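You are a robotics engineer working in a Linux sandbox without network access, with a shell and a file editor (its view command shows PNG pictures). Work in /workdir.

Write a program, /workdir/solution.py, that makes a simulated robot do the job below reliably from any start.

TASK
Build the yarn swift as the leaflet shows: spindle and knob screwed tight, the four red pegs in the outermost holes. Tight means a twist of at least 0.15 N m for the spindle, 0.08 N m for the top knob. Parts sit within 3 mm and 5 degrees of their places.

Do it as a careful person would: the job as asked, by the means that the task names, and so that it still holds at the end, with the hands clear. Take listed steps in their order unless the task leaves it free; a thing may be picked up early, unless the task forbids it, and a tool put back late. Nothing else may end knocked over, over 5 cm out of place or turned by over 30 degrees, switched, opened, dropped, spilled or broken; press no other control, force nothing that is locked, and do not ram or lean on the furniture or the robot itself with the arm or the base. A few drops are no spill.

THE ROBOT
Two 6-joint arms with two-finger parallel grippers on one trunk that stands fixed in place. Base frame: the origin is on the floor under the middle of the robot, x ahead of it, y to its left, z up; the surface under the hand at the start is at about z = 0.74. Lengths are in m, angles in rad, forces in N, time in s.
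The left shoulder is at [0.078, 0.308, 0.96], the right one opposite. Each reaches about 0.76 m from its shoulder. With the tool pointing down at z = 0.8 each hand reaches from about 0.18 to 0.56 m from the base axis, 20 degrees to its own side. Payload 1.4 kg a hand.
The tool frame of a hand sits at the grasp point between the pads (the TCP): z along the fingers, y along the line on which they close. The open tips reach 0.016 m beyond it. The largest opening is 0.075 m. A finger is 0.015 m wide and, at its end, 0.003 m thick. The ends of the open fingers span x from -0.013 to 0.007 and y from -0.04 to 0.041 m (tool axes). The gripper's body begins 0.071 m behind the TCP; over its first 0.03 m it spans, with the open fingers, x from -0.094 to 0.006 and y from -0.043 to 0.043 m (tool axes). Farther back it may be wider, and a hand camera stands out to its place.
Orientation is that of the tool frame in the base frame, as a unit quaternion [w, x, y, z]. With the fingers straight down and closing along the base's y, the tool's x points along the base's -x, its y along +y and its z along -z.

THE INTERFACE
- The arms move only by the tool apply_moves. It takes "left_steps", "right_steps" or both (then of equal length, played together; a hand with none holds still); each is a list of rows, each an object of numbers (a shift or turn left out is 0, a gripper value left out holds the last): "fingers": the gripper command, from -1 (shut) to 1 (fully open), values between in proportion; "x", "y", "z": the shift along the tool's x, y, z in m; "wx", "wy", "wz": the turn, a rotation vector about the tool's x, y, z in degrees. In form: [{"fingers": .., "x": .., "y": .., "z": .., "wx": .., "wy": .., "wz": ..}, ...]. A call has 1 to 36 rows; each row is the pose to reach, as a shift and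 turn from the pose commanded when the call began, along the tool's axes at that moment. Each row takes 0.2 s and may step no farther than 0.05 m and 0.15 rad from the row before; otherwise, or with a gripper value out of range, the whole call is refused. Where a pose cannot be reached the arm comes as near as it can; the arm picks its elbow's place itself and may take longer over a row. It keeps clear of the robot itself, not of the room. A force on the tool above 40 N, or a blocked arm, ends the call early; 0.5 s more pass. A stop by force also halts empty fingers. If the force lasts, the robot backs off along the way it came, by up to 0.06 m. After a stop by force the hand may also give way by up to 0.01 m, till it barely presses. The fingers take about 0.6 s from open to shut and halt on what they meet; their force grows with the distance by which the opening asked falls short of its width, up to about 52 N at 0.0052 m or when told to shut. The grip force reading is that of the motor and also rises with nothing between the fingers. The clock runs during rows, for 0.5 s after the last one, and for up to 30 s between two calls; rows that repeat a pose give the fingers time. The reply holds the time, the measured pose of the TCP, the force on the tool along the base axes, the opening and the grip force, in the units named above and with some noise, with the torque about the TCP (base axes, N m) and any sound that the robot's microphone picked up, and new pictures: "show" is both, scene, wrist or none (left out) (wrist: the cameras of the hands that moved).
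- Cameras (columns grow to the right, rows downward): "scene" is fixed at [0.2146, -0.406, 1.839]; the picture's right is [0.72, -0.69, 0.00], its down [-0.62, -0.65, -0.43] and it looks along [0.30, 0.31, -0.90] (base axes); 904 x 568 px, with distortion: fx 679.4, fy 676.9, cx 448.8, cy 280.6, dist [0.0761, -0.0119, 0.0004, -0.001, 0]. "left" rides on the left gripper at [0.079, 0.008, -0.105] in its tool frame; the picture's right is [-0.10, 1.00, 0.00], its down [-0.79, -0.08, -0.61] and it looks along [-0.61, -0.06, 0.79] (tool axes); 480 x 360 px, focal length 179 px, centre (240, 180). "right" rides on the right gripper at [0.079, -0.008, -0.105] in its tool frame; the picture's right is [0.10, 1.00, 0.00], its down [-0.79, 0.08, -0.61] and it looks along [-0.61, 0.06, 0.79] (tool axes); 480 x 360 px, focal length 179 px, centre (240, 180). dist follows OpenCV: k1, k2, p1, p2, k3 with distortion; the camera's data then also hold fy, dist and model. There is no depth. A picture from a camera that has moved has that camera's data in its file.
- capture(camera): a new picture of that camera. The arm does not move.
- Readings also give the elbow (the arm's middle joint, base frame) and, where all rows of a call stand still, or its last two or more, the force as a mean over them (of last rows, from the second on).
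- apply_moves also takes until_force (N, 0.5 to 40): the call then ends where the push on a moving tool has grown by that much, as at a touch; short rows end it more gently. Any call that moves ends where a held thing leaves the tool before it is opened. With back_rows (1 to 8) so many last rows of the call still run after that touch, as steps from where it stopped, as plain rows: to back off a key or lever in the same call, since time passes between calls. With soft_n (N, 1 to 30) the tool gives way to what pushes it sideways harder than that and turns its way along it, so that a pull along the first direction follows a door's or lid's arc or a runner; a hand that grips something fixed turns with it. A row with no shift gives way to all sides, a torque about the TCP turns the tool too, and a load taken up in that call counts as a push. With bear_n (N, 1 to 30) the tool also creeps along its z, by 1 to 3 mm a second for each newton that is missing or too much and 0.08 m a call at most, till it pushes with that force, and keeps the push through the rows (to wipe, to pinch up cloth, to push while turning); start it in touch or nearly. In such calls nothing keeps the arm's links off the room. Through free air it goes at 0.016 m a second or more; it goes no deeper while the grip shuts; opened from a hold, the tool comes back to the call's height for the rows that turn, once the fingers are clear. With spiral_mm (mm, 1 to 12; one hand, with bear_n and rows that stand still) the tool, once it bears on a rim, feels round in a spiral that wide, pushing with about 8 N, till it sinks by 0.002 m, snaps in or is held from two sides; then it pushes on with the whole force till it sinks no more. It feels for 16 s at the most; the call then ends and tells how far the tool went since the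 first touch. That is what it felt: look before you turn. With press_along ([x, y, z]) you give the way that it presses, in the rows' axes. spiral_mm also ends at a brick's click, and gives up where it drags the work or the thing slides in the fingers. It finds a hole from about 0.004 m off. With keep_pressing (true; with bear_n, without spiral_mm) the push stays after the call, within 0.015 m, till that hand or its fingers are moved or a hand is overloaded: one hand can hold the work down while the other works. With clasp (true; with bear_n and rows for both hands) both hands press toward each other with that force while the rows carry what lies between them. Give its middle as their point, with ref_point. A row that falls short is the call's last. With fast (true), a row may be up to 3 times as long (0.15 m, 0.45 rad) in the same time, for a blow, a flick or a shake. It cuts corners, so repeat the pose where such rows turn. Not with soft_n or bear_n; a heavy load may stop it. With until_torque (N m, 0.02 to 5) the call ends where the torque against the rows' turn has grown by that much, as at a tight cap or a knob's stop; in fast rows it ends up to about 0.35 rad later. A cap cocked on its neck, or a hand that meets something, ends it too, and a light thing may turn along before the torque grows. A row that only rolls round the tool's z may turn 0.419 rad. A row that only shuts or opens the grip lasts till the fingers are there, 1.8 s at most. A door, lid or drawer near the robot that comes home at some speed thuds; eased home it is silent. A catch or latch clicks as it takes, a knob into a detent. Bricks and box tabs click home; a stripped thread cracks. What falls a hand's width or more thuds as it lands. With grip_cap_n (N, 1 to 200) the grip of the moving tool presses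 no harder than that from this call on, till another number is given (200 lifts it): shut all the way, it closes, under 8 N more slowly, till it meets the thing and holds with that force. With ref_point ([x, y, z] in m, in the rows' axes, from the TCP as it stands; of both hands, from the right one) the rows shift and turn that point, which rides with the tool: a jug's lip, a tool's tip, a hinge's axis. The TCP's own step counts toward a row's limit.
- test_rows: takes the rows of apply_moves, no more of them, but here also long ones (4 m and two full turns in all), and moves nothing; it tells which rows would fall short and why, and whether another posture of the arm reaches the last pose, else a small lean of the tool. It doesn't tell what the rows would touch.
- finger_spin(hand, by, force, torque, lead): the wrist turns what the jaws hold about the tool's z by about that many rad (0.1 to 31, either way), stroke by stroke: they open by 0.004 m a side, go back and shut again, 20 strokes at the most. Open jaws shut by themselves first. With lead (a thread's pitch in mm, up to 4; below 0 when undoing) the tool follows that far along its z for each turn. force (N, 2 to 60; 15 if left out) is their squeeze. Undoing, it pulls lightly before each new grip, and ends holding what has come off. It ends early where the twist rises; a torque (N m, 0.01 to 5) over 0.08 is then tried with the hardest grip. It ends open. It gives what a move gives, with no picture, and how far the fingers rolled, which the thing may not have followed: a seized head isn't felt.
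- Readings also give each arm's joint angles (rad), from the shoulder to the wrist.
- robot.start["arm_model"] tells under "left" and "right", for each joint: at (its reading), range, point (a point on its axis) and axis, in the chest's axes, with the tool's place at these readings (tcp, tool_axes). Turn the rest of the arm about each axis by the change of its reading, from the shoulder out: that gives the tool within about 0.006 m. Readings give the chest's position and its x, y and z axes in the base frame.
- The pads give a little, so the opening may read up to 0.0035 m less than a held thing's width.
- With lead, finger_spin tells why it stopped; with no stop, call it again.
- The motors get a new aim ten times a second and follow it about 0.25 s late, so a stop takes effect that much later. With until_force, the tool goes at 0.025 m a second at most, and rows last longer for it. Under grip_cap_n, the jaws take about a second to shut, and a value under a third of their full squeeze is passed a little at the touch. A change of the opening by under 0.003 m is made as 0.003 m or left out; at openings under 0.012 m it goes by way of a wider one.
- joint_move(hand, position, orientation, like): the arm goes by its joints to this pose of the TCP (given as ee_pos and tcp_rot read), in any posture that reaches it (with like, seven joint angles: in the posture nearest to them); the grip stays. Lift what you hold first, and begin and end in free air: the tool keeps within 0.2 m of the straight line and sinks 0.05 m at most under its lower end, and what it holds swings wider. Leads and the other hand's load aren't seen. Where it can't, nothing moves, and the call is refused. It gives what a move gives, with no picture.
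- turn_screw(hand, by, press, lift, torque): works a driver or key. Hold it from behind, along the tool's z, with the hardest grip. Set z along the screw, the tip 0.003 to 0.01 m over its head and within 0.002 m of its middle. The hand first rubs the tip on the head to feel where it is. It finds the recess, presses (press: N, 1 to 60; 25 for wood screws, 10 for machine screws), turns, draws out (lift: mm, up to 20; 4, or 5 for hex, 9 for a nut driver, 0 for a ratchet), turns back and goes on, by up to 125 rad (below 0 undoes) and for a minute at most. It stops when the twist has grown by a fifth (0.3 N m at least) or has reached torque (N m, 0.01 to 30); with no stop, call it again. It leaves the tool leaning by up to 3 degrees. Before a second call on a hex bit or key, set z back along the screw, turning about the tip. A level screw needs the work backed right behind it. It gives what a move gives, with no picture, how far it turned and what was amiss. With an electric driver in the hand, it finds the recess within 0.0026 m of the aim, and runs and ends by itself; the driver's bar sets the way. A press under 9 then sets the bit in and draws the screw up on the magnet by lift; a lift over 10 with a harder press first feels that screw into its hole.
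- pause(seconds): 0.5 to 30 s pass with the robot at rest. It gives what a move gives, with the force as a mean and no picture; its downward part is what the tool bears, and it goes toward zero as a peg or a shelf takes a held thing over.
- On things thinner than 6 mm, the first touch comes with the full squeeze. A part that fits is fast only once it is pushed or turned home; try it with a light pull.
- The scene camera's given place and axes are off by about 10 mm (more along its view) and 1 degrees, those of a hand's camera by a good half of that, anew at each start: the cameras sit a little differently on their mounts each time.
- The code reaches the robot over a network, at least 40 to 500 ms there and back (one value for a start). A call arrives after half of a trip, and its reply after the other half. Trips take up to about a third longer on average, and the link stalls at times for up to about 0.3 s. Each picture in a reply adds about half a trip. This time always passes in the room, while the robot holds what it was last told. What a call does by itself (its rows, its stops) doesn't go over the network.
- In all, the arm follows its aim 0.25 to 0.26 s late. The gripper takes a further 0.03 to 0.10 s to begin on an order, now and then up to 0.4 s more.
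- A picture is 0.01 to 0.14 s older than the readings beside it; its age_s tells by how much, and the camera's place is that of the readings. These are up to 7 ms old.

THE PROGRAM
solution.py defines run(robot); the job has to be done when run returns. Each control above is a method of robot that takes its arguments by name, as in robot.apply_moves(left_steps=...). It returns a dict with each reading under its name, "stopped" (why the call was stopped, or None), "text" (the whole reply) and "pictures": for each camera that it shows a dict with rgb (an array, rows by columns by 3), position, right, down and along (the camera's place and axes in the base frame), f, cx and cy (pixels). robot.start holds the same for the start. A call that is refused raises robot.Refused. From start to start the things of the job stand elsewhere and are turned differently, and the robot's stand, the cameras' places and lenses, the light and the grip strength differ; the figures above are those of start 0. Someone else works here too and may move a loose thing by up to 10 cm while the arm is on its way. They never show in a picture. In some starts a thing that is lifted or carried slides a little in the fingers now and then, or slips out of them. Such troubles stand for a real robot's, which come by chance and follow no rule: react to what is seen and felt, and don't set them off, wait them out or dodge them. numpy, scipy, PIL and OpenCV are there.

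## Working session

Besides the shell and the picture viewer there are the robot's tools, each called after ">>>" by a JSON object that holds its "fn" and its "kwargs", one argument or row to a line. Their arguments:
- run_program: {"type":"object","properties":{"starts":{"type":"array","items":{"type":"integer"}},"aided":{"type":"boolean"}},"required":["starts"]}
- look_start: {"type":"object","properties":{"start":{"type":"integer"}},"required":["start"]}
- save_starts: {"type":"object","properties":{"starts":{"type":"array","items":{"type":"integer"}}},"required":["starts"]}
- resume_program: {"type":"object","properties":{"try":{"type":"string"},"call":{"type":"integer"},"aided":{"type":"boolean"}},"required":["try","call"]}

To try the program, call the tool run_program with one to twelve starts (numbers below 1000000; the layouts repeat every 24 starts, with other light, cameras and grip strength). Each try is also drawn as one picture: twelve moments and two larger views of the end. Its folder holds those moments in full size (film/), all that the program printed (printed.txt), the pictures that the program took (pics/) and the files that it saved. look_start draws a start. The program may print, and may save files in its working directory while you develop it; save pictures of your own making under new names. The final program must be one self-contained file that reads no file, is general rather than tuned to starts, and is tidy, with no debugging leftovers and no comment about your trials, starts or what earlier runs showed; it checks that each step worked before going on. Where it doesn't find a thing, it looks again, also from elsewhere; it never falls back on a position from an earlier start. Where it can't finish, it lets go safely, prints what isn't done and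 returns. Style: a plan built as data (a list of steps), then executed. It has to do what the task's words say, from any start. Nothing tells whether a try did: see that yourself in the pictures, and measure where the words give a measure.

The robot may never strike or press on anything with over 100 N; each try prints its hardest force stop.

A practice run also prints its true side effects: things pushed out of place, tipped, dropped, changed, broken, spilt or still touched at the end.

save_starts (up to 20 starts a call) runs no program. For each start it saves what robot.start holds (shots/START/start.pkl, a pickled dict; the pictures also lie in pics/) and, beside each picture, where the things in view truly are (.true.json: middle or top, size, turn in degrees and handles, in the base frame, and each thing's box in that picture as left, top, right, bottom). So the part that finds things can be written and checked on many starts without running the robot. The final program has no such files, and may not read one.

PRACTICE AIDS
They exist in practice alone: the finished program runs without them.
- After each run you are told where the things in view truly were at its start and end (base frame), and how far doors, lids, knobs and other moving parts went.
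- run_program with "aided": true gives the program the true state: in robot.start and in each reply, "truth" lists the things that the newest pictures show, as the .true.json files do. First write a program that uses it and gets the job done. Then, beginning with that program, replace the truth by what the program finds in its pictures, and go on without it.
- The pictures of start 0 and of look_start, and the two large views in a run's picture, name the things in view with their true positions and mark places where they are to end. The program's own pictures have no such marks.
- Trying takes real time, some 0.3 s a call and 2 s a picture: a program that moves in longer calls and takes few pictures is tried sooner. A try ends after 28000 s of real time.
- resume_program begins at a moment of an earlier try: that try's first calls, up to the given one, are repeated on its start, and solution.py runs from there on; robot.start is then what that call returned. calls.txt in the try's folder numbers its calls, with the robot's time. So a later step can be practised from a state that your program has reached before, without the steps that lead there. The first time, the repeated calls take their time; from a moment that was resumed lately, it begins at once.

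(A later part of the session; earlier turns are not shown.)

View /workdir/tmp/w.png

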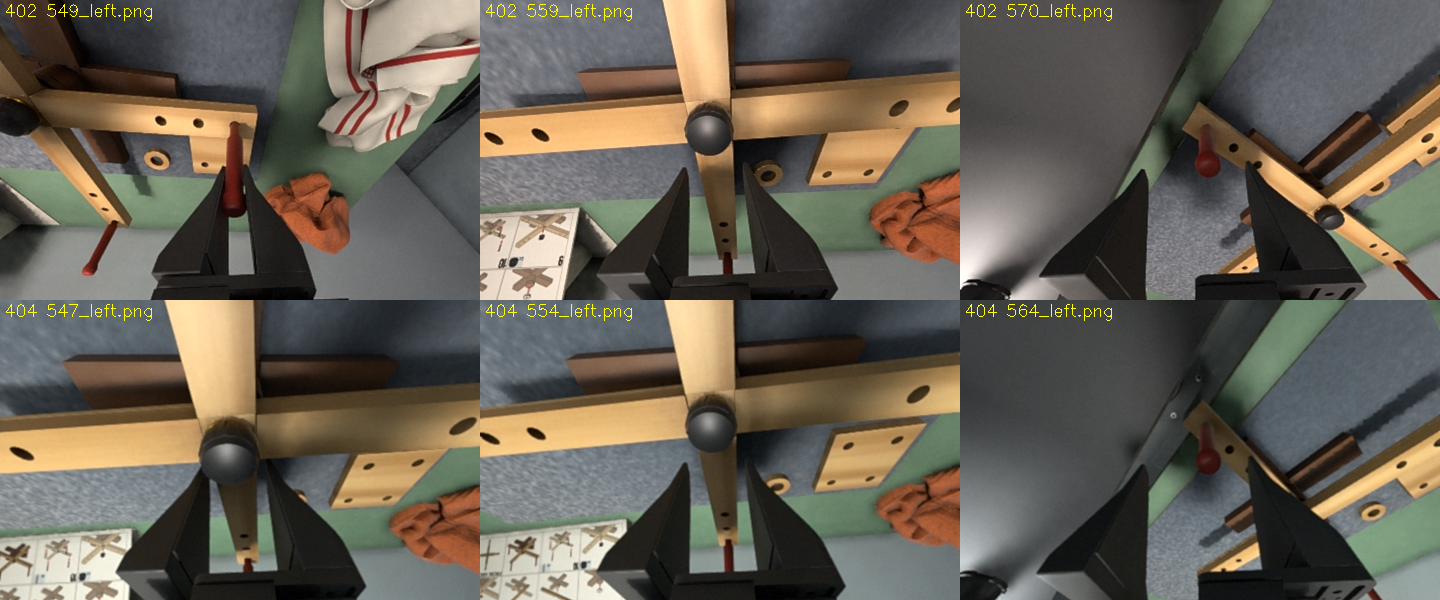

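```bash
cd /workdir
cat src/a_*.py src/b_*.py
```

```text
"""Builds the yarn swift of the leaflet with two arms, guided by the cameras on the hands.

One Kalman filter holds the poses of all parts and the errors of the arms and their cameras. It is
corrected by matching the edges of simple solids to each picture. The steps in PLAN use it to grasp,
carry, fit and screw the parts, and each step checks its result before the next one begins.
"""
from contextlib import suppress
from dataclasses import dataclass, replace
from functools import cached_property
from itertools import product

import cv2
import numpy as np
from scipy.spatial.transform import Rotation

MM = 1e-3
DEG = np.pi / 180
UP = np.array([0.0, 0.0, 1.0])


class Trouble(Exception):
    """A step did not work out."""


class Lost(Trouble):
    """A part is not where it was thought to be."""

    def __init__(self, part):
        super().__init__(f"the {part.name} is not where it was")
        self.part = part


# ---------------------------------------------------------------------------------------------
# Frames
# ---------------------------------------------------------------------------------------------

def rx(angle):
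    c, s = np.cos(angle), np.sin(angle)
    return np.array([[1, 0, 0], [0, c, -s], [0, s, c]])


def ry(angle):
    c, s = np.cos(angle), np.sin(angle)
    return np.array([[c, 0, s], [0, 1, 0], [-s, 0, c]])


def rz(angle):
    c, s = np.cos(angle), np.sin(angle)
    return np.array([[c, -s, 0], [s, c, 0], [0, 0, 1]])


def frame(position=(0, 0, 0), rotation=np.eye(3)):
    pose = np.eye(4)
    pose[:3, :3], pose[:3, 3] = rotation, position
    return pose


def flat(x=0.0, y=0.0, z=0.0, yaw=0.0):
    return frame((x, y, z), rz(yaw))


def inv(pose):
    return frame(-pose[:3, 3] @ pose[:3, :3], pose[:3, :3].T)


def apply(pose, points):
    return np.asarray(points) @ pose[:3, :3].T + pose[:3, 3]


def nudge(step):
    """The pose that a shift and a rotation vector stand for."""
    return frame(step[:3], cv2.Rodrigues(np.array(step[3:], float))[0])


def twist(pose):
    """The shift and the rotation vector of a pose."""
    return np.r_[pose[:3, 3], Rotation.from_matrix(pose[:3, :3]).as_rotvec()]


def adjoint(pose):
    """Takes a small twist in a frame's own axes to the axes of its parent."""
    result = np.zeros((6, 6))
    result[:3, :3] = result[3:, 3:] = pose[:3, :3]
    result[:3, 3:] = np.cross(pose[:3, 3], pose[:3, :3].T).T
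    return result


def unit(vectors):
    return vectors / np.maximum(np.linalg.norm(vectors, axis=-1, keepdims=True), 1e-12)


def wrap(angle, period=2 * np.pi):
    return (angle + period / 2) % period - period / 2


def yaw_of(pose):
    return np.arctan2(pose[1, 0], pose[0, 0])


def spread(x, y, z, about_x, about_y, about_z):
    """Standard deviations of a pose, given in mm and degrees."""
    return np.array([x * MM, y * MM, z * MM, about_x * DEG, about_y * DEG, about_z * DEG])


def doubt(*sigmas, pose=np.eye(4)):
    """The covariance of a pose, in its own axes, with these standard deviations in the axes of its parent."""
    axes = np.kron(np.eye(2), pose[:3, :3])
    return axes.T @ np.diag(spread(*sigmas) ** 2) @ axes


# ---------------------------------------------------------------------------------------------
# Arm kinematics
# ---------------------------------------------------------------------------------------------

SIDES = {"left": 1, "right": -1}
DOWN = np.diag([-1.0, 1.0, -1.0])
LOWEST = np.array([-2.5, -1.53, 0.5, -1.53, -1.5, -2.05])
HIGHEST = np.array([2.5, 2.05, 3.05, 1.535, 1.5, 2.05])
UPPER_ARM, FOREARM, ELBOW_BEND = 0.264, np.hypot(0.245, 0.06), np.arctan2(0.06, 0.245)
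LINKS = np.array([[0, 0, 0], [0.02, 0, 0], [0, 0, UPPER_ARM], [0.245, 0, 0.06], [0, 0, -0.074], [0, 0, 0]])
WRIST_TO_TOOL = np.array([-0.044, 0, -0.1663])


def shoulder(side):
    return np.array([0.06, 0.3 * SIDES[side], 0.96])


def pointing(yaw, lean):
    """The tool's axes with the fingers down, tilted by lean toward the heading yaw."""
    return rz(yaw) @ ry(-lean) @ DOWN


def forward(side, angles):
    """The tool's pose and, as columns, the twist that each joint gives it."""
    point, axes, screws = shoulder(side), np.eye(3), np.zeros((6, 6))
    turns = angles - np.array([0, 0, 1, 1, 0, 0]) * np.pi / 2
    for joint, about in enumerate((2, 1, 1, 1, 0, 2)):
        point = point + axes @ LINKS[joint]
        screws[:3, joint], screws[3:, joint] = point, axes[:, about]
        axes = axes @ (rx, ry, rz)[about](turns[joint])
    screws[:3] = np.cross(screws[:3].T, screws[3:].T).T
    return frame(point + axes @ WRIST_TO_TOOL, axes @ DOWN), screws


def backward(side, poses):
    """The joint angles for one tool pose or an array of them; a straight elbow where out of reach."""
    axes = poses[..., :3, :3] @ DOWN
    x, y, z = np.moveaxis(poses[..., :3, 3] - axes @ WRIST_TO_TOOL - shoulder(side), -1, 0)
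    heading = np.arctan2(y, x)
    c, s = np.cos(heading)[..., None], np.sin(heading)[..., None]
    ahead, across = c * axes[..., 0, :] + s * axes[..., 1, :], c * axes[..., 1, :] - s * axes[..., 0, :]
    pitch = np.arctan2(ahead[..., 2], axes[..., 2, 2])
    out = np.hypot(x, y) - LINKS[1, 0] - LINKS[4, 2] * np.sin(pitch)
    up = z - LINKS[4, 2] * np.cos(pitch)
    bend = np.arccos(np.clip((out ** 2 + up ** 2 - UPPER_ARM ** 2 - FOREARM ** 2) / (2 * UPPER_ARM * FOREARM), -1, 1))
    lift = np.arctan2(out, up) - np.arctan2(FOREARM * np.sin(bend), UPPER_ARM + FOREARM * np.cos(bend))
    elbow = bend + ELBOW_BEND
    return np.stack([heading, lift, elbow, pitch + np.pi - lift - elbow,
                     -np.arcsin(across[..., 2]), np.arctan2(across[..., 0], across[..., 1])], -1)


def slack(angles):
    """How far the joint nearest to its limit is from it. A nearly straight elbow soon runs out of way."""
    return np.minimum((angles - LOWEST) * [1, 1, 0.2, 1, 1, 1], HIGHEST - angles).min(-1)


# ---------------------------------------------------------------------------------------------
# Shapes
# ---------------------------------------------------------------------------------------------

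UNKNOWN, FELT, TABLE, PINE, WALNUT, RED, WHITE, BRASS, BLACK, STEEL, SHEEN, HOLE, GRIPPER = range(13)
# Brightness, warmth and greenness of each material against the felt, on a logarithmic scale.
COLOURS = np.array([[0, 0, 0], [0, 0, 0], [0.2, 0.13, 0.45], [0.45, 0.65, 0.18], [-0.1, 0.7, -0.05],
                    [-0.1, 1.05, -0.8], [0.85, 0.2, 0.05], [0.2, 1.25, 0.9], [-0.6, 0.1, 0],
                    [0, 0.1, 0], [0.5, 0.1, 0], [-2, 0, 0], [-2, 0.05, 0]])
OUTER_HOLE, HOLE_PITCH = 0.19, 0.035


class Shape:
    """The convex solids and the sharp edges of a thing, given in mm in its own frame."""

    def __init__(self):
        self.lofts, self.cones, self.holes, self.lines, self.solids = [], [], [], [], []

    def line(self, *corners):
        for start, end in zip(corners, corners[1:]):
            self.lines.append(self.dotted(np.array(start) * MM, np.array(end) * MM))
        return self

    @staticmethod
    def dotted(start, end):
        count = max(1, int(np.linalg.norm(end - start) / MM))
        step = (end - start) / count
        return start + np.outer(np.arange(count) + 0.5, step), np.tile(step, (count, 1))

    def circle(self, x, z, radius):
        count = 4 * max(8, int(1.5 * radius))
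        for quarter in np.split((np.arange(count) + 0.5) * 2 * np.pi / count, 4):
            c, s = radius * np.cos(quarter), radius * np.sin(quarter)
            self.lines.append((np.c_[x + c, s, z + 0 * c] * MM, np.c_[-s, c, 0 * c] * 2 * np.pi / count * MM))
        return self

    def loft(self, low, high, material):
        """The solid between two level rectangles, each given as (x0, x1, y0, y1, z)."""
        low, high = np.array(low) * MM, np.array(high) * MM
        signs = np.array([-1, 1, -1, 1])
        slopes = (high[:4] - low[:4]) / (high[4] - low[4])
        normals = np.vstack([signs[:, None] * np.c_[[1, 1, 0, 0], [0, 0, 1, 1], -slopes], -UP, UP])
        limits = np.r_[signs * (low[:4] - slopes * low[4]), -low[4], high[4]]
        self.lofts.append((normals, limits, material))
        self.solids.append(np.array([point for x0, x1, y0, y1, z in np.linspace(low, high, 4)
                                     for point in product(np.linspace(x0, x1, 2 + int((x1 - x0) / 0.02)),
                                                          np.linspace(y0, y1, 2 + int((y1 - y0) / 0.02)), [z])]))
        return self

    def box(self, x, y, z, material):
        return self.loft((*x, *y, z[0]), (*x, *y, z[1]), material)

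    def outline(self, corners, y):
        """The edges of a prism with these (x, z) corners."""
        for (x0, z0), (x1, z1) in zip(corners, corners[1:] + corners[:1]):
            self.line((x1, y[0], z1), (x0, y[0], z0), (x0, y[1], z0), (x1, y[1], z1))
        return self

    def block(self, x, y, z, material):
        return self.box(x, y, z, material).outline([(x[0], z[0]), (x[1], z[0]), (x[1], z[1]), (x[0], z[1])], y)

    def lathe(self, profile, material):
        """A round solid about z with these (radius, z) corners."""
        for (r0, z0), (r1, z1) in zip(profile, profile[1:]):
            if z1 > z0:
                self.cones.append((np.array([z0, z1, r0, r1]) * MM, material))
                self.solids.append(np.array([(r * np.cos(angle), r * np.sin(angle), z) for r, z in ((r0, z0), (r1, z1))
                                             for angle in np.arange(0, 360, 30) * DEG]) * MM)
        for radius, z in profile:
            self.circle(0, z, radius)
        return self

    def hole(self, x, z, radius):
        self.holes.append(np.array([x, z, radius]) * MM)
        return self.circle(x, z, radius)

    @cached_property
    def cloud(self):
        return np.vstack(self.solids)

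    @cached_property
    def corners(self):
        return np.array(list(product(*zip(self.cloud.min(0) - MM, self.cloud.max(0) + MM))))

    def edges(self, eye):
        """Points on the edges as seen from eye, their steps along the edge and the edge's number."""
        lines = list(self.lines)
        for (z0, z1, r0, r1), _ in self.cones:
            sine = (r0 + (r1 - r0) * (eye[2] - z0) / (z1 - z0)) / max(np.hypot(eye[0], eye[1]), 1e-9)
            if abs(sine) < 1:
                for angle in np.arctan2(eye[1], eye[0]) + np.array([1, -1]) * np.arccos(sine):
                    out = np.array([np.cos(angle), np.sin(angle), 0])
                    lines.append(self.dotted(r0 * out + z0 * UP, r1 * out + z1 * UP))
        points, steps = zip(*lines)
        return np.vstack(points), np.vstack(steps), np.repeat(np.arange(len(lines)), [len(p) for p in points])

    def cast(self, eye, rays):
        """The depth, material and normal of the first surface on each ray from eye."""
        depth, material, normal = np.full(len(rays), np.inf), np.zeros(len(rays), int), np.zeros(rays.shape)

        def record(reached, hit, stuff):
            hit &= (reached > 0) & (reached < depth)
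            depth[hit], material[hit] = reached[hit], stuff
            return hit

        with np.errstate(all="ignore"):
            for normals, limits, stuff in self.lofts:
                rate = normals @ rays.T
                crossing = (limits - normals @ eye)[:, None] / rate
                entries = np.where(rate < 0, crossing, -np.inf)
                entry = entries.max(0)
                hit = record(entry, entry <= np.where(rate >= 0, crossing, np.inf).min(0), stuff)
                normal[hit] = unit(normals)[entries[:, hit].argmax(0)]
            for (z0, z1, r0, r1), stuff in self.cones:
                slope = (r1 - r0) / (z1 - z0)
                level = r0 + slope * (eye[2] - z0)
                a = rays[:, 0] ** 2 + rays[:, 1] ** 2 - (slope * rays[:, 2]) ** 2
                b = rays[:, :2] @ eye[:2] - level * slope * rays[:, 2]
                entry = (-b - np.sqrt(b * b - a * (eye[:2] @ eye[:2] - level ** 2))) / a
                hit = record(entry, abs(eye[2] + entry * rays[:, 2] - (z0 + z1) / 2) <= (z1 - z0) / 2, stuff)
                outward = unit(eye[:2] + entry[hit, None] * rays[hit, :2])
                normal[hit] = unit(np.c_[outward, np.full(len(outward), -slope)])
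                for z, radius, facing in ((z0, r0, -1), (z1, r1, 1)):
                    if (eye[2] - z) * facing > 0:
                        entry = (z - eye[2]) / rays[:, 2]
                        off = np.hypot(eye[0] + entry * rays[:, 0], eye[1] + entry * rays[:, 1])
                        normal[record(entry, off <= radius, stuff)] = facing * UP
            spots = eye + depth[:, None] * rays
            for x, z, radius in self.holes:
                material[(abs(spots[:, 2] - z) < 1e-5) & (np.hypot(spots[:, 0] - x, spots[:, 1]) < radius)] = HOLE
        return depth, material, normal


def lapped_bar(length, width, height, material, notch_up):
    """A bar along x with a half-lap notch that takes another of its kind."""
    end, notch, half, y = length / 2, width / 2 + 0.5, height / 2, (-width / 2, width / 2)
    whole, cut = (0, height) if notch_up else (height, 0)
    shape = Shape().box((-end, -notch), y, (0, height), material).box((notch, end), y, (0, height), material)
    shape.box((-notch, notch), y, sorted((whole, half)), material)
    return shape.outline([(-end, whole), (end, whole), (end, cut), (notch, cut), (notch, half),
                          (-notch, half), (-notch, cut), (-end, cut)], y)


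def long_arm(notch_up):
    shape = lapped_bar(420, 28.2, 18, PINE, notch_up).hole(0, 9 if notch_up else 18, 5.7)
    for x in (OUTER_HOLE - HOLE_PITCH * np.arange(3)) / MM:
        shape.hole(x, 18, 5).hole(-x, 18, 5)
    return shape


def finger(sign):
    """A finger in the tool's axes, with its gripping face at y = 0."""
    sections = [(-65, -94, 25), (-48.5, -70, 23.4), (-14, -27, 8.75), (1.5, -18.2, 5.2), (16, -5.3, 2.9)]
    rectangles = [(back, 6, *sorted((0, sign * thick)), z) for z, back, thick in sections]
    shape = Shape()
    for low, high in zip(rectangles, rectangles[1:]):
        shape.loft(low, high, GRIPPER)
    shape.line(*[(6, sign * thick, z) for z, _, thick in sections[1:]])
    return shape.line(*[(back, 0, z) for z, back, _ in sections[2:]])


FINGERS = {sign: finger(sign) for sign in (1, -1)}
PALM = Shape().box((-94, 7), (-45, 45), (-102, -56), GRIPPER).box((-80, -8), (-36, 36), (-200, -102), GRIPPER)
CAMERA = Shape().box((-16, 16), (-16, 16), (-32, -1), GRIPPER)
BOARD_X, BOARD_Y, BOARD_THICKNESS = 0.18, 0.37, 0.008
BOARD = Shape().block((-180, 180), (-370, 370), (-8, 0), FELT)
TABLE_TOP = Shape().box((-215, 400), (-520, 620), (-30, -8), TABLE)
# The holders that are fixed to the board, with their places on it.
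HOLDERS = {
    "peg block": (flat(0.095, 0.2975), Shape().block((-55, 55), (-47.5, 47.5), (0, 14), PINE)),
    "spindle holder": (flat(0.13, 0.19), Shape().lathe([(20, 0), (20, 11)], PINE)),
    "washer pin": (flat(-0.125, -0.27), Shape().lathe([(7, 0), (7, 9), (3.5, 9), (3.5, 17)], PINE)),
}
PEG_SEATS = [HOLDERS["peg block"][0] @ flat(x * MM, y * MM) for x in (-35, 35) for y in (-27.5, 27.5)]
# The room that is left to the leaflet behind the board and to the cloths beside it.
KEEP_OUT = Shape().box((-170, 120), (385, 650), (-8, 50), UNKNOWN)
for rise in range(0, 260, 30):
    KEEP_OUT.box((200 + rise / 2, 450), (-600, -35), (-8, rise + 15), UNKNOWN)
TRUNK = Shape().box((100, 150), (-560, 560), (740, 855), UNKNOWN)
PLAY = 0.014    # how much wider than a part the fingers open for it


@dataclass(frozen=True)
class Grip:
    """How the fingers hold an upright thing. Lengths are in mm, heights count from its underside."""
    girth: float            # how wide it is between the fingers
    tips: float             # the height of the fingertips
    waist: float            # the height of the middle of the grip
    offsets: tuple = (0,)   # how far along it from its middle the grip may lie
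    aloft: float = 0        # how much higher the grip is if it lies on other things, or lower if on a pin

    @property
    def opening(self):
        return self.girth * MM + PLAY

    def fits(self, opening):
        return -4 < opening / MM - self.girth < 2.5


@dataclass(frozen=True)
class Outline:
    """How a loose thing looks from above, at the level where that shows best. Lengths are in mm."""
    length: float
    width: float
    level: float
    toppled: bool = False   # whether it is a round thing that lies on its side

    @property
    def disc(self):
        return self.length == self.width

    @property
    def rests(self):
        """The poses that the thing may have within the outline."""
        on_its_side = frame(np.array([-self.length, 0, self.width]) / 2 * MM, ry(np.pi / 2))
        return [on_its_side, flat(yaw=np.pi) @ on_its_side] if self.toppled else [np.eye(4)]


@dataclass(frozen=True)
class Kind:
    """A sort of thing."""
    shape: Shape
    material: int
    upright: Outline
    grip: Grip
    weight: float = 0       # in N
    toppled: Outline = None

    @property
    def round(self):
        return self.upright.disc


FOOT = (WALNUT, Outline(240, 40, 14), Grip(40, 3, 11, (-55, -38, 38, 55), aloft=4), 1.3)
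ARM = (PINE, Outline(420, 28, 13), Grip(28, 2.5, 10, (-70, -50, -34, 34, 50, 70), aloft=4), 1.1)
KINDS = {
    "studded foot": Kind(lapped_bar(240, 40, 20, WALNUT, True).lathe([(3, 10), (3, 31)], STEEL), *FOOT),
    "cross foot": Kind(lapped_bar(240, 40, 20, WALNUT, False).hole(0, 20, 3.6), *FOOT),
    "lower arm": Kind(long_arm(True), *ARM),
    "upper arm": Kind(long_arm(False), *ARM),
    "collar": Kind(Shape().lathe([(22, 0), (22, 40)], WALNUT).hole(0, 40, 5.4),
                   WALNUT, Outline(44, 44, 22), Grip(44, 10, 24), 0.4),
    "ring": Kind(Shape().lathe([(17, 0), (17, 8)], WHITE).hole(0, 8, 5.4),
                 WHITE, Outline(34, 34, 8), Grip(34, 1, 5)),
    "washer": Kind(Shape().lathe([(13.4, 0), (13.4, 3)], BRASS),
                   BRASS, Outline(27, 27, 2), Grip(27, -0.5, 1.5, aloft=-2.7)),
    "knob": Kind(Shape().lathe([(14.7, 0), (14.7, 11), (13.5, 15), (9, 18), (1, 19)], BLACK),
                 BLACK, Outline(30, 30, 9), Grip(30, 2, 8)),
    "spindle": Kind(Shape().lathe([(10, 0), (10, 19.7)], STEEL).lathe([(10, 19.7), (4.9, 25.5)], SHEEN)
                    .lathe([(4.9, 25.5), (4.9, 70), (2.8, 70), (2.8, 80)], STEEL),
                    STEEL, Outline(20, 20, 20), Grip(10, 34, 50), 0.8),
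    "peg": Kind(Shape().lathe([(4.5, 0), (4.5, 20), (7, 23), (5.8, 79.5), (8, 87), (7.5, 93.5), (5.5, 96)], RED),
                RED, Outline(15, 15, 90), Grip(13, 54, 70), toppled=Outline(96, 14.6, 7, True)),
}
```

```bash
cd /workdir && cat src/f_*.py
```

```text
# ---------------------------------------------------------------------------------------------
# Looking and finding
# ---------------------------------------------------------------------------------------------

PEGS = [f"peg {number}" for number in (1, 2, 3, 4)]
ARMS = ("lower arm", "upper arm")
TWINS = {"studded foot": "cross foot", "cross foot": "studded foot", "lower arm": "upper arm", "upper arm": "lower arm"}
SEATS = {"spindle": HOLDERS["spindle holder"][0], "washer": raised(HOLDERS["washer pin"][0], 9 * MM),
         **dict(zip(PEGS, PEG_SEATS))}
# What the left hand looks at first, from how far and turned how; the right one mirrors it.
OVERVIEWS = [(0, 0.29, 0.33, 0), (0.06, 0.2, 0.26, 35), (-0.04, 0.04, 0.26, -35)]
LOOKOUTS = np.array([(0.0, 0.0), (0.06, -0.2), (-0.08, 0.0), (0.09, 0.26), (0.07, -0.36), (-0.1, -0.25),
                     (0.13, -0.08), (-0.1, 0.2), (0.12, 0.08), (-0.06, -0.4)])


@dataclass(frozen=True)
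class Joint:
    """Where a part belongs."""
    part: Node
    base: Node
    seat: np.ndarray        # its pose in the base's frame
    hover: float            # the height over the seat at which it is lined up
    near: float = 1.5 * MM  # the height over the seat under which it counts as on
    tip: float = 0          # the height over the seat at which it meets the tip of a thread, if it goes on one

    def goal(self):
        """The seat, turned about its z as near to the part's present heading as the part's shape allows."""
        return turned_like(self.base.world() @ self.seat, self.part)

    def misfit(self):
        """The shift and the turn from the seat to the part, in the board's axes."""
        goal, pose = self.goal(), self.part.world()
        return twist(frame((pose - goal)[:3, 3], pose[:3, :3] @ goal[:3, :3].T))

    def aside(self):
        return self.misfit()[:3] * [1, 1, 0]

    def over(self, height, shift=0):
        """The tool's pose that holds the part at some height over the seat."""
        return frame(height * UP + shift) @ self.goal() @ inv(self.part.pose)


def turned_like(goal, part):
    turn = yaw_of(inv(goal) @ part.world())
    return goal @ flat(yaw=turn if part.kind.round else turn - wrap(turn, np.pi))


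def look_alikes(pose):
    """The poses of an arm in which some of its holes lie where they do in this one."""
    return [pose @ flat(count * HOLE_PITCH) for count in range(-2, 3)]


def propped(pose, outline, camera):
    """Poses that look much like one on the board, for a thing that leans or that lies on other things."""
    middle, slope = pose @ flat(z=outline.level * MM), 28 / outline.length
    sight = (camera.world() - middle)[:3, 3]
    leans = [(0, rz(yaw) @ ry(14 * DEG) @ rz(-yaw)) for yaw in np.arange(0, 360, 60) * DEG]
    ways = leans if outline.disc else [(0.02, ry(0)), (0.014, ry(slope)), (0.014, ry(-slope))]
    return [frame(sight * height / sight[2]) @ middle @ frame(rotation=tilt) @ flat(z=-outline.level * MM)
            for height, tilt in ways]


class Bench:
    """The two hands and the parts, and the ways to find the parts and to keep them in sight."""

    def __init__(self, robot):
        self.world = World()
        self.hands = [Hand(robot, self.world, side) for side in ("right", "left")]
        kinds = {name: kind for name, kind in KINDS.items() if name != "peg"} | dict.fromkeys(PEGS, KINDS["peg"])
        self.parts = {name: self.world.add(Node(name, self.world.board, np.eye(4), kind=kind), np.zeros(6))
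                      for name, kind in kinds.items()}
        self.joints, self.homes = {}, {}    # where each part belongs, and where it was taken from
        self.loose = {part for name, part in self.parts.items() if name not in SEATS}   # what may stand anywhere
        for part in self.parts.values():
            part.known = False

    def calibrate(self, hand, picture):
        """Finds out how the camera sits on the hand, from the fingers that it shows."""
        fingers = list(hand.fingers.values())
        self.world.cov, _ = self.world.adjust(picture, hand.camera, fingers, self.world.cov, (24, 12, 5, 3))

    def rest(self, part, pose, shift=4, turn=3):
        """Notes that a part rests on the board, to within so many mm and degrees."""
        world = self.world
        world.reset(part, world.board, pose, np.zeros(6))
        world.cov = world.widened(world.cov, part, doubt(shift, shift, 0.03, 0.02, 0.02, turn, pose=pose))
        part.stray = doubt(6, 6, 0, 0, 0, 4, pose=pose)

    def lose(self, part):
        """Notes that a part has to be looked for. If the arms sit on it, they may have swung, too."""
        self.loose.add(part)
        if not part.under(self.world.board):
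            self.rest(part, self.world.lying(*part.world()[:2, 3], yaw_of(part.world())))
        for node in (part, self.parts["lower arm"]):
            node.known = node.known and not node.under(part)

    def missing(self):
        return [part for part in self.parts.values() if not part.known]

    def in_holder(self, picture, camera, part):
        if part.name not in SEATS:
            return False
        world, seat = self.world, SEATS[part.name]
        _, seen = world.try_at(picture, camera, part, world.board, seat, doubt(1.5, 1.5, 0.5, 0.3, 0.3, 0))
        if seen.convincing(part.kind):
            world.reset(part, world.board, seat, spread(0.7, 0.7, 0.1, 1.5, 1.5, 0))
            part.stray = None
        return part.known

    def on_base(self, picture, camera, part):
        """Looks for a part where it has been brought to: on its seat, or caught on the way there."""
        joint = self.joints.get(part.name)
        if not joint or not joint.base.found():
            return False
        if part.name == "lower arm":
            poses = [joint.seat @ flat(yaw=yaw) for yaw in np.arange(0, 360, 6) * DEG]
        else:
            poses = [raised(joint.seat, height) for height in np.arange(0, joint.hover, 8 * MM)]
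        pose, seen = self.world.best_of(picture, camera, part, joint.base, poses, doubt(1, 1, 3, 1, 1, 3))
        if seen.convincing(part.kind) and seen.count >= 35:
            self.world.reset(part, joint.base, pose, spread(0.5, 0.5, 1, 1, 1, 1))
            part.stray = doubt(1, 1, 3, 1, 1, 8)
        return part.known

    def on_board(self, picture, camera, part):
        """Looks for a part that rests anywhere in a picture. A long one that has fallen may rest on other things."""
        world, kind, found = self.world, part.kind, []
        loaded = any(other.parent is part for other in self.parts.values())
        fallen = part in self.homes and not loaded and (kind.toppled or not kind.round)
        outlines = filter(None, (kind.upright, kind.toppled)) if part in self.loose and kind.material != STEEL else ()
        guesses = [(guess, rest, outline) for outline in outlines
                   for guess in world.candidates(picture, camera, part, outline) for rest in outline.rests]
        if loaded:
            guesses += [(part.pose @ flat(yaw=yaw * DEG), np.eye(4), kind.upright) for yaw in range(-40, 50, 10)]
        test = self.is_peg if kind.toppled else None if kind.round or loaded else self.is_bar
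        for (guess, rest, outline), awry in product(guesses, (False, True) if fallen else (False,)):
            poses, height, tilt = (propped(guess, outline, camera), 5, 3) if awry else ([guess], 1.5, 0.7)
            cov = doubt(5, 5, height, tilt, tilt, 0 if outline.disc else 3, pose=rest)
            pose, seen = world.best_of(picture, camera, part, world.board, poses @ rest, cov)
            if seen.share > 0.6 and kind.material == PINE:
                pose, seen = world.best_of(picture, camera, part, world.board, look_alikes(pose), cov)
            borne = not awry or Terrain(world, 0.004).clearance(pose, part.shape.cloud) < 4 * MM
            if borne and seen.convincing(kind) and (not test or test(picture, camera, part, pose, seen)):
                found.append((seen.merit * (1 - 0.2 * awry), pose @ inv(rest), rest))
        if found:
            _, place, rest = max(found, key=lambda entry: entry[0])
            if fallen and (place[2, 3] > 7 * MM or place[2, 2] < np.cos(7 * DEG)):
                self.rest(part, place @ rest)
                world.loosen(part, spread(3, 3, 3, 2, 2, 2))
            else:
                self.rest(part, world.lying(*place[:2, 3], yaw_of(place)) @ rest)
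        return part.known

    def is_peg(self, picture, camera, part, pose, seen):
        """Whether a peg shows well, and better than it would end for end."""
        flipped = pose @ frame(part.kind.toppled.length * MM * UP, rx(np.pi))
        cov = doubt(2, 2, 1, 0.7, 0.7, 2, pose=pose)
        _, other = self.world.try_at(picture, camera, part, self.world.board, flipped, cov)
        return seen.count >= 45 and seen.share > max(other.share + 0.1, 0.75)

    def is_bar(self, picture, camera, part, pose, seen):
        """Whether enough of a bar shows, and its middle looks like its own rather than its twin's."""
        outline, world, cov = part.kind.upright, self.world, doubt(0.3, 0.3, 0.3, 0.1, 0.1, 0.1)
        if seen.share < 0.75 or seen.marks.share < 0.6 or np.ptp(seen.edges.along) < 0.6 * outline.length * MM:
            return False
        own, other = (world.try_at(picture, camera, part, world.board, pose, cov, shape)[1]
                      for shape in (part.shape, KINDS[TWINS[part.name]].shape))
        own, other = (sighting[abs(sighting.edges.along) < (outline.width / 2 + 4) * MM] for sighting in (own, other))
        return own.count >= 15 and own.share > max(other.share + 0.2, 0.7)

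    def look(self, hand, *focus):
        """Corrects the estimate with a new picture from a hand."""
        self.picture = hand.picture()
        self.sighting = self.world.observe(self.picture, hand.camera, focus)

    def seen(self, part):
        return self.world.of(self.sighting, part)

    def other(self, hand):
        return self.hands[1 - self.hands.index(hand)]

    def park(self, hand):
        pose = frame((0.26, 0.46 * SIDES[hand.side], 0.97), pointing(0.6 * SIDES[hand.side], 0.1))
        angles = backward(hand.side, pose)
        if abs(angles - hand.tool.angles).max() > 0.05:
            hand.follow(way_to(hand, hand.pose_at(angles)))

    def travel(self, hand, pose, opening=None):
        """Takes a hand over everything to a pose, with the other hand out of its way."""
        self.park(self.other(hand))
        hand.follow(way_to(hand, pose), opening=opening, show="wrist")

    def view(self, hand, point, distance=0.3, turn=0):
        """Moves a hand so that its camera sees a point well; returns False where it cannot."""
        poses = vantages(hand, point, distance + np.array([0, 0.04, 0.08]), (turn, 0, 35, -35))
        if len(poses):
            self.travel(hand, poses[0], None if hand.held else WIDEST)
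        return len(poses) > 0

    def regard(self, part):
        """Brings the camera that gets the nearest to a part over it; returns its hand."""
        point = part.world()[:3, 3]
        for hand in self.hands[::1 if apply(inv(self.world.trunk.world()), point)[1] < 0 else -1]:
            if self.view(hand, point, 0.2):
                return hand
        raise Trouble(f"no camera gets a view of the {part.name}")

    def search(self, hand):
        """Looks for all the parts that are not known in a new picture."""
        self.look(hand)
        for part in self.missing():
            if any(where(self.picture, hand.camera, part) for where in (self.in_holder, self.on_base, self.on_board)):
                TRACE("found", part.name, part.parent.name, part.world()[:3, 3] * 1e3)
                self.world.cov, _ = self.world.adjust(self.picture, hand.camera, [part], self.world.cov, (3,))

    def survey(self):
        """Finds out how the cameras sit and where the board is, and then finds all the parts."""
        for hand in self.hands:
            picture = hand.picture()
            self.calibrate(hand, picture)
            if hand is self.hands[0]:
                self.world.register(picture, hand.camera)
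        for hand in self.hands:
            sign, oriented = SIDES[hand.side], False
            for x, y, distance, turn in OVERVIEWS:
                if self.view(hand, np.array([x, y * sign, 0]), distance, turn * sign):
                    oriented = oriented or self.world.register(hand.picture(), hand.camera)
                    if oriented:
                        self.search(hand)
            if not oriented:
                raise Trouble(f"the {hand.side} camera does not find the board")
        self.find()

    def find(self, near=None):
        """Looks over the board from one place after another till all the parts are known."""
        spots = LOOKOUTS if near is None else [near, *sorted(LOOKOUTS, key=lambda spot: np.hypot(*(spot - near)))]
        for turn in (0, 50, -50):
            for spot in spots:
                hand = self.hands[int(apply(inv(self.world.trunk.world()), np.r_[spot, 0])[1] > 0)]
                if self.missing() and self.view(hand, np.r_[spot, 0], 0.26, turn):
                    self.search(hand)
            self.loose.update(self.missing())
        if self.missing():
            raise Trouble("not found: " + ", ".join(part.name for part in self.missing()))
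```

```bash
cd /workdir && cat src/g_*.py
```

```text
# ---------------------------------------------------------------------------------------------
# Handling
# ---------------------------------------------------------------------------------------------

# Ways for a part on its way down, from the height that it has got to.
DESCENT = np.outer([-2, -5, -8, -10], UP) * MM
PECK = np.outer([2, 3.5, 3.5, 2, 0, -2, -4, -6], UP) * MM
RUB = np.array([rz(4 * phase) @ (4 * np.sin(phase), 0, -3) for phase in np.linspace(0, np.pi, 21)]) * MM
EMPTY = 4 * MM      # fingers that shut farther than this hold nothing


def pinch(part):
    """The middle of the grip on a held part, in the part's frame, with its y along the fingers' closing line."""
    across = part.pose[1, :3]
    heading = np.arctan2(-across[0], across[1])
    if part.kind.round:
        return flat(z=part.kind.grip.waist * MM, yaw=heading)
    return flat(inv(part.pose)[0, 3], 0, part.kind.grip.waist * MM, heading - wrap(heading, np.pi))


def squared(part):
    """The pose in the tool that a part takes when the fingers close on it."""
    middle = part.pose @ pinch(part)
    turn = cv2.Rodrigues(np.cross(middle[:3, 1], (0, 1, 0)))[0]
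    return frame(middle[:3, 3] * [1, 0, 1], turn @ middle[:3, :3]) @ inv(pinch(part))


def wavering(part, along, down, swing):
    """The covariance of a held part that may shift by so many mm and swing by so many degrees between the fingers."""
    axes = adjoint(pinch(part))
    return axes @ doubt(along, 0, down, 0, swing, 0) @ axes.T


def slides(part):
    """The poses in the tool that a held part may come to by sliding down and swinging between the fingers."""
    down, grip = -part.parent.world()[2, :3] * [1, 0, 1], pinch(part)
    return [frame(down * way * MM) @ squared(part) @ grip @ frame(rotation=ry(swing * DEG)) @ inv(grip)
            for way, swing in product((0, 8, 16, 24), [0] if part.kind.round else [0, -12, 12])]


class Handling(Bench):
    """Takes parts, carries them and sets them down."""

    def expect(self, *nodes):
        """Checks that the last picture shows these parts about where they are thought to be."""
        for node in nodes:
            if node.kind and self.seen(node).missing(node.kind):
                raise Lost(node)

    def sight(self, hand, part, *others):
        """Looks at a part and at what it goes with; whatever of them is not in the fingers has to show."""
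        self.look(hand, *others, part)
        self.expect(*[node for node in (part, *others) if node is not hand.held])

    def review(self, hand, *others):
        """Looks at a part that has been carried: it may have slid or swung in the fingers on the way."""
        part = hand.held
        part.stray = wavering(part, 1.2, 5, 8)
        self.look(hand, *others, part)
        if min(self.seen(part).share, self.seen(part).marks.share) < 0.6:
            self.reconsider(hand, part, slides(part), part.stray)
        self.expect(part, *others)

    def reconsider(self, hand, part, poses, cov):
        """Moves the estimate of a part to one of some other poses, if that suits the last picture much better."""
        world, picture = self.world, self.picture
        _, now = world.try_at(picture, hand.camera, part, part.parent, part.pose, cov / 100)
        pose, best = world.best_of(picture, hand.camera, part, part.parent, poses, cov)
        apart = abs(apply(pose, part.shape.corners) - apply(part.pose, part.shape.corners)).max() > 5 * MM
        better = best.convincing(part.kind) and best.merit > now.merit + 20 + 0.7 * now.marks.count
        if better and (apart or now.missing(part.kind)):
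            TRACE("RECONSIDERED", part.name, twist(inv(part.pose) @ pose), now.merit, best.merit)
            steady, part.steady, part.pose = part.steady, False, pose
            world.cov = world.widened(world.cov, part, cov / 4)
            self.sighting = world.observe(picture, hand.camera, [part])
            part.steady = steady

    def reach(self, hand, part, hold, grip):
        """Brings the open fingers round a part from above, to the pose hold in its frame."""
        top = part.shape.cloud[:, 2].max() - grip.tips * MM
        self.travel(hand, raised(part.world() @ hold, top + 0.05), grip.opening)
        self.sight(hand, part)
        if part.name in ARMS and part.parent is self.world.board:
            self.reconsider(hand, part, look_alikes(part.pose), doubt(5, 2, 0.5, 0.2, 0.2, 1))
        hand.glide(within_reach(hand, raised(part.world() @ hold, top + 0.008)), 0.06, show="wrist")
        self.sight(hand, part)
        hand.glide(part.world() @ hold, np.clip(2 * top, 0.015, 0.06), show="wrist")
        self.sight(hand, part)

    def shut(self, hand, part, hold, grip):
        """Corrects the pose of the fingers round a part and closes them on it."""
        for _ in range(3):
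            miss = (hand.pose - part.world() @ hold)[:3, 3]
            if np.hypot(*miss[:2]) < 2 * MM and abs(miss[2]) < np.clip(grip.tips, 1.2, 2.2) * MM:
                break
            hand.land(part.world() @ hold)
        hand.grip(0)
        if not grip.fits(hand.opening):
            raise Trouble(f"the fingers did not close on the {part.name}")

    def take(self, hand, part, pose):
        """Grips a part, which centres it between the fingers, and lifts it a little."""
        world, grip = self.world, part.kind.grip
        aloft = part.parent is world.board and part.pose[2, 3] > 7 * MM
        hold = inv(part.world()) @ raised(pose, grip.aloft * MM * aloft)
        self.reach(hand, part, hold, grip)
        self.shut(hand, part, hold, grip)
        if part.parent is world.board:
            self.homes[part], hand.source = part.pose, hand.pose
        world.reparent(part, hand.tool)
        part.pose = squared(part)
        hand.held, axes, roll = part, adjoint(pinch(part)), 1 if part.kind.round else 0.3
        world.cov = world.widened(world.cov, part, axes @ doubt(0.4, 0.7, 0.7, roll, 1, 1) @ axes.T)
        hand.glide(raised(hand.pose, 0.025), 0.06, show="wrist")
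        self.review(hand)
        part.steady = part.kind.round

    def witness(self, hand, joint):
        """Measures the held part anew with both cameras, as one alone hardly tells how far away it is."""
        part, other = joint.part, self.other(hand)
        pose, stray = side_vantage(other, hand, part.world()[:3, 3]), part.stray
        if pose is not None:
            if np.linalg.norm((pose - other.pose)[:3, 3]) > 0.05:
                with suppress(Trouble):
                    other.follow(way_to(other, pose), opening=WIDEST, show="wrist")
            self.world.cov, part.steady = self.world.widened(self.world.cov, part, stray / 4), False
            self.look(other, joint.base, part)
            part.stray = None
        self.sight(hand, part, joint.base)
        part.stray, part.steady = stray, part.kind.round
        TRACE("witness", joint.misfit())

    def poise(self, hand, joint, height):
        """Brings the held part to rest at some height over its seat."""
        for _ in range(4):
            hand.glide(joint.over(height), 0.06, show="wrist")
            self.sight(hand, joint.part, joint.base)
            if np.linalg.norm(joint.aside()) < 2 * MM and np.linalg.norm(joint.misfit()[3:]) < DEG:
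                break

    def gauge(self, hand, joint):
        """Rests the held part off-centre on the tip of its thread; returns the height that it has there.

        If that is not as expected, the part hangs lower or higher in the fingers than the pictures have told.
        """
        part = joint.part
        beside, height = 6.5 * MM * hand.pose[:3, 1] * [1, 1, 0], np.inf
        hand.glide(joint.over(joint.hover + 6 * MM, beside), 0.06)
        while height - joint.misfit()[2] > 2 * MM:
            height = joint.misfit()[2]
            if height < -joint.tip:
                raise Lost(part)
            hand.follow(hand.angles(np.array([joint.over(height + z, beside) for z in DESCENT[:, 2]])), 0)
            TRACE("G%.1f" % (joint.misfit()[2] * 1e3))
        part.stray = wavering(part, 2, 0, 3)
        if abs(joint.misfit()[2] - joint.tip) > 2.5 * MM:
            part.pose = part.pose @ flat(z=joint.tip - joint.misfit()[2])
            TRACE("REGAUGED")
        self.sight(hand, part, joint.base)
        height = joint.misfit()[2]
        TRACE("gauged", joint.misfit())
        hand.glide(raised(hand.pose, 6 * MM), 0.06)
        return height

    def sink(self, hand, joint):
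        """Lowers the held part onto its seat. Wherever it catches, it is set down anew and rubbed about."""
        drift, stalls = np.zeros(3), 0
        joint.part.stray = wavering(joint.part, 1.2, 5, 3 if joint.part.kind.round else 8)
        near = self.gauge(hand, joint) - 2.7 * MM if joint.tip else joint.near
        ahead = unit(np.cross(hand.pose[:3, 1], UP)) * bool(joint.tip)

        def gap():
            """How far the part has yet to go down to count as on, or else how far the fingertips can."""
            tips = apply(hand.pose, hand.cloud(hand.opening))[:, 2].min()
            floor = apply(joint.goal(), joint.part.shape.cloud)[:, 2].min()
            return min(joint.misfit()[2] - near, tips - floor - 2.5 * MM)

        self.poise(hand, joint, joint.hover)
        for _ in range(100):
            if stalls > 30 or joint.tip and gap() < -5.5 * MM:
                break
            if gap() < 3.5 * MM * (stalls > 1 and not joint.tip):
                return
            height = joint.misfit()[2]
            probe = rz(2.4 * stalls)[0] * 0.4 * MM * np.sqrt(np.clip(stalls - 2, 0, 14))
            probe += 1.5 * (probe @ ahead) * ahead
            way = DESCENT if not stalls else RUB if stalls % 3 == 0 else PECK
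            poses = [joint.over(max(height + z, -6 * MM), (x, y, 0) + probe - drift) for x, y, z in way]
            hand.follow(hand.angles(np.array(poses)), 0)
            TRACE("D" if way is DESCENT else "R" if way is RUB else "P")
            stalls = 0 if abs(joint.misfit()[2] - height) > 2.5 * MM else stalls + 1
            if stalls % 12 == 7:
                self.witness(hand, joint)
            elif stalls % 3 == 1 or gap() < 0:
                self.sight(hand, joint.part, joint.base)
            if stalls:
                drift = np.clip(drift + max(1 / (stalls + 1), 0.2) * (joint.aside() - probe), -3 * MM, 3 * MM)
            TRACE("%.1f(%.1f,%.1f)" % (gap() * 1e3, *joint.aside()[:2] * 1e3))
        raise Trouble(f"the {joint.part.name} does not go home")

    def plunge(self, hand, joint):
        """Lines the held peg up with its hole and pushes it in.

        The arm dips under the peg either way, but the peg gets deep under its seat only if it is in the hole.
        """
        for attempt in range(18):
            if attempt % 3 == 0:
                joint.part.stray = wavering(joint.part, 1.2, 5, 8)
                self.witness(hand, joint)
                joint.part.stray = None
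                self.poise(hand, joint, joint.hover + 3 * MM)
            for _ in range(6):
                hand.land(joint.over(joint.hover))
                TRACE("(%.1f,%.1f,%.1f)" % tuple(joint.misfit()[:3] * 1e3))
                if np.linalg.norm(joint.aside()) < 0.6 * MM:
                    break
            height, depth = joint.misfit()[2], -4 * MM
            for _ in range(4):
                hand.follow(hand.angles(np.array([joint.over(z) for z in np.arange(depth, height, 2.5 * MM)[::-1]])), 0)
                height, before = joint.misfit()[2], height
                TRACE("plunge %.1f %.1fN" % (height * 1e3, hand.wrench[2]))
                if height < -6.5 * MM:
                    hand.glide(joint.over(0), 0.03)
                    return
                if before - height < 2 * MM:
                    break
                depth = max(height - 8 * MM, depth - 4.5 * MM)
            hand.glide(joint.over(joint.hover + 5 * MM), 0.06, show="wrist")
            self.world.loosen(self.parts["lower arm"], spread(0.3, 0.3, 0, 0.1, 0.1, 1))
            self.sight(hand, joint.part, joint.base)
        raise Trouble(f"the {joint.part.name} does not go home")

    def release(self, hand, base):
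        """Takes the strain off the held part, leaves it on base and backs off to where the fingers are over it."""
        part = hand.held
        hand.relax()
        self.world.reparent(part, base)
        hand.held = None
        self.withdraw(hand, part, part.kind.grip)

    def withdraw(self, hand, part, grip):
        hand.grip(grip.opening)
        top = part.shape.cloud[:, 2].max() - grip.tips * MM
        hand.glide(within_reach(hand, raised(hand.pose, top + 0.015)), 0.06, show="wrist")

    def seated(self, hand, joint):
        """Checks that a part is on its seat; if so, it is taken to be there from now on."""
        part, base, world = joint.part, joint.base, self.world
        goal, tilt = inv(base.world()) @ joint.goal(), 4 if part.kind.material == BRASS else 1
        world.reset(part, base, raised(goal, joint.near / 2), spread(0.6, 0.6, 2.5, tilt, tilt, 2))
        part.stray = doubt(2, 2, 4, 1, 1, 3)
        self.sight(hand, part, base)
        miss = joint.misfit()
        TRACE("left", miss, self.seen(part).count, round(self.seen(part).share, 2))
        if np.hypot(*miss[:2]) > 2.5 * MM or miss[2] > joint.near + 0.7 * MM:
            return False
        if part.kind.material == STEEL and self.seen(part).share < 0.45:
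            return False
        height = miss[2] if joint.near > 5 * MM else 0
        sigmas = spread(0.3, 0.3, 0.1 + 0.1 * abs(height) / MM, 0.1, 0.1, 1)
        world.reset(part, base, goal @ flat(z=height, yaw=miss[5]), sigmas)
        part.stray = doubt(0, 0, 0, 0, 0, 8) if part.name == "lower arm" else None
        part.play = None if part.kind.round else spread(0.05, 0.05, 0, 0.02, 0.02, 0.4)
        return True

    def place(self, hand, put, joint):
        """Carries the held part to its seat, where the tool has the pose put, and leaves it there."""
        part, base = joint.part, joint.base
        self.travel(hand, within_reach(hand, raised(put, joint.hover + 0.012 + SAG)))
        self.review(hand, base)
        (self.plunge if part.name in PEGS and base.kind else self.sink)(hand, joint)
        self.release(hand, base)
        if base is self.world.board:
            self.rest(part, joint.seat, 2, 1)
        elif not self.seated(hand, joint):
            raise Trouble(f"the {part.name} does not sit right")

    def bring(self, joint):
        """Takes a part to its seat, by way of a free place on the board if it needs another grip."""
        part = joint.part
        brought = part.parent is joint.base and joint.misfit()[2] < joint.near + 3 * MM
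        if brought and self.seated(self.regard(part), joint):
            return
        for _ in range(4):
            carry, stop = route(self.hands, part, joint.base.world() @ joint.seat, joint.hover)
            TRACE("carry", carry.hand.side, round(carry.strain, 2), stop is not None and stop[:2, 3] * 1e3)
            if carry.hand.held is not part:
                self.take(carry.hand, part, carry.take)
            if stop is None:
                self.place(carry.hand, carry.put, joint)
                return
            self.place(carry.hand, carry.put, Joint(part, self.world.board, stop, 0.008))
        raise Trouble(f"no hand can bring the {part.name} to its place")

    def restore(self, part):
        """Brings a part back to its seat if it has been found off it; tells whether it had to."""
        joint = self.joints[part]
        if joint.part.parent is joint.base:
            return False
        self.bring(joint)
        return True

    def set_down(self, hand):
        """Puts the held part back where it was taken, by feel if it cannot be done by sight."""
        part, board = hand.held, self.world.board
        try:
            self.place(hand, hand.source, Joint(part, board, self.homes[part], 0.02))
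        except Trouble:
            if hand.held:
                self.travel(hand, within_reach(hand, raised(hand.source, 0.04)))
                hand.glide(hand.source, 0.03, bias=0)
                self.release(hand, board)
        self.lose(part)

    def clear(self, hand):
        """Lifts a hand off the work, with what it still holds."""
        if hand.held and hand.opening < EMPTY:
            self.lose(hand.held)
            hand.held = None
        if not hand.held:
            hand.grip(min(hand.opening + PLAY, WIDEST))
        if hand.pose[2, 3] < 0.17:
            hand.glide(within_reach(hand, raised(hand.pose, 0.06)), 0.06)

    def recover(self, trouble, afresh):
        """Gets the hands clear after some trouble, and finds again what has been lost.

        A held part is kept, unless it is to be taken afresh, is not seen or is in the way of a search.
        """
        lost = trouble.part if isinstance(trouble, Lost) else None
        if lost and lost not in [hand.held for hand in self.hands]:
            self.lose(lost)
        for hand in self.hands:
            self.clear(hand)
        for hand in self.hands:
            if hand.held and self.missing():
                self.search(hand)
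            if hand.held and (afresh or hand.held is lost or self.missing()):
                self.set_down(hand)
        if self.missing():
            self.find(self.missing()[0].world()[:2, 3])
```

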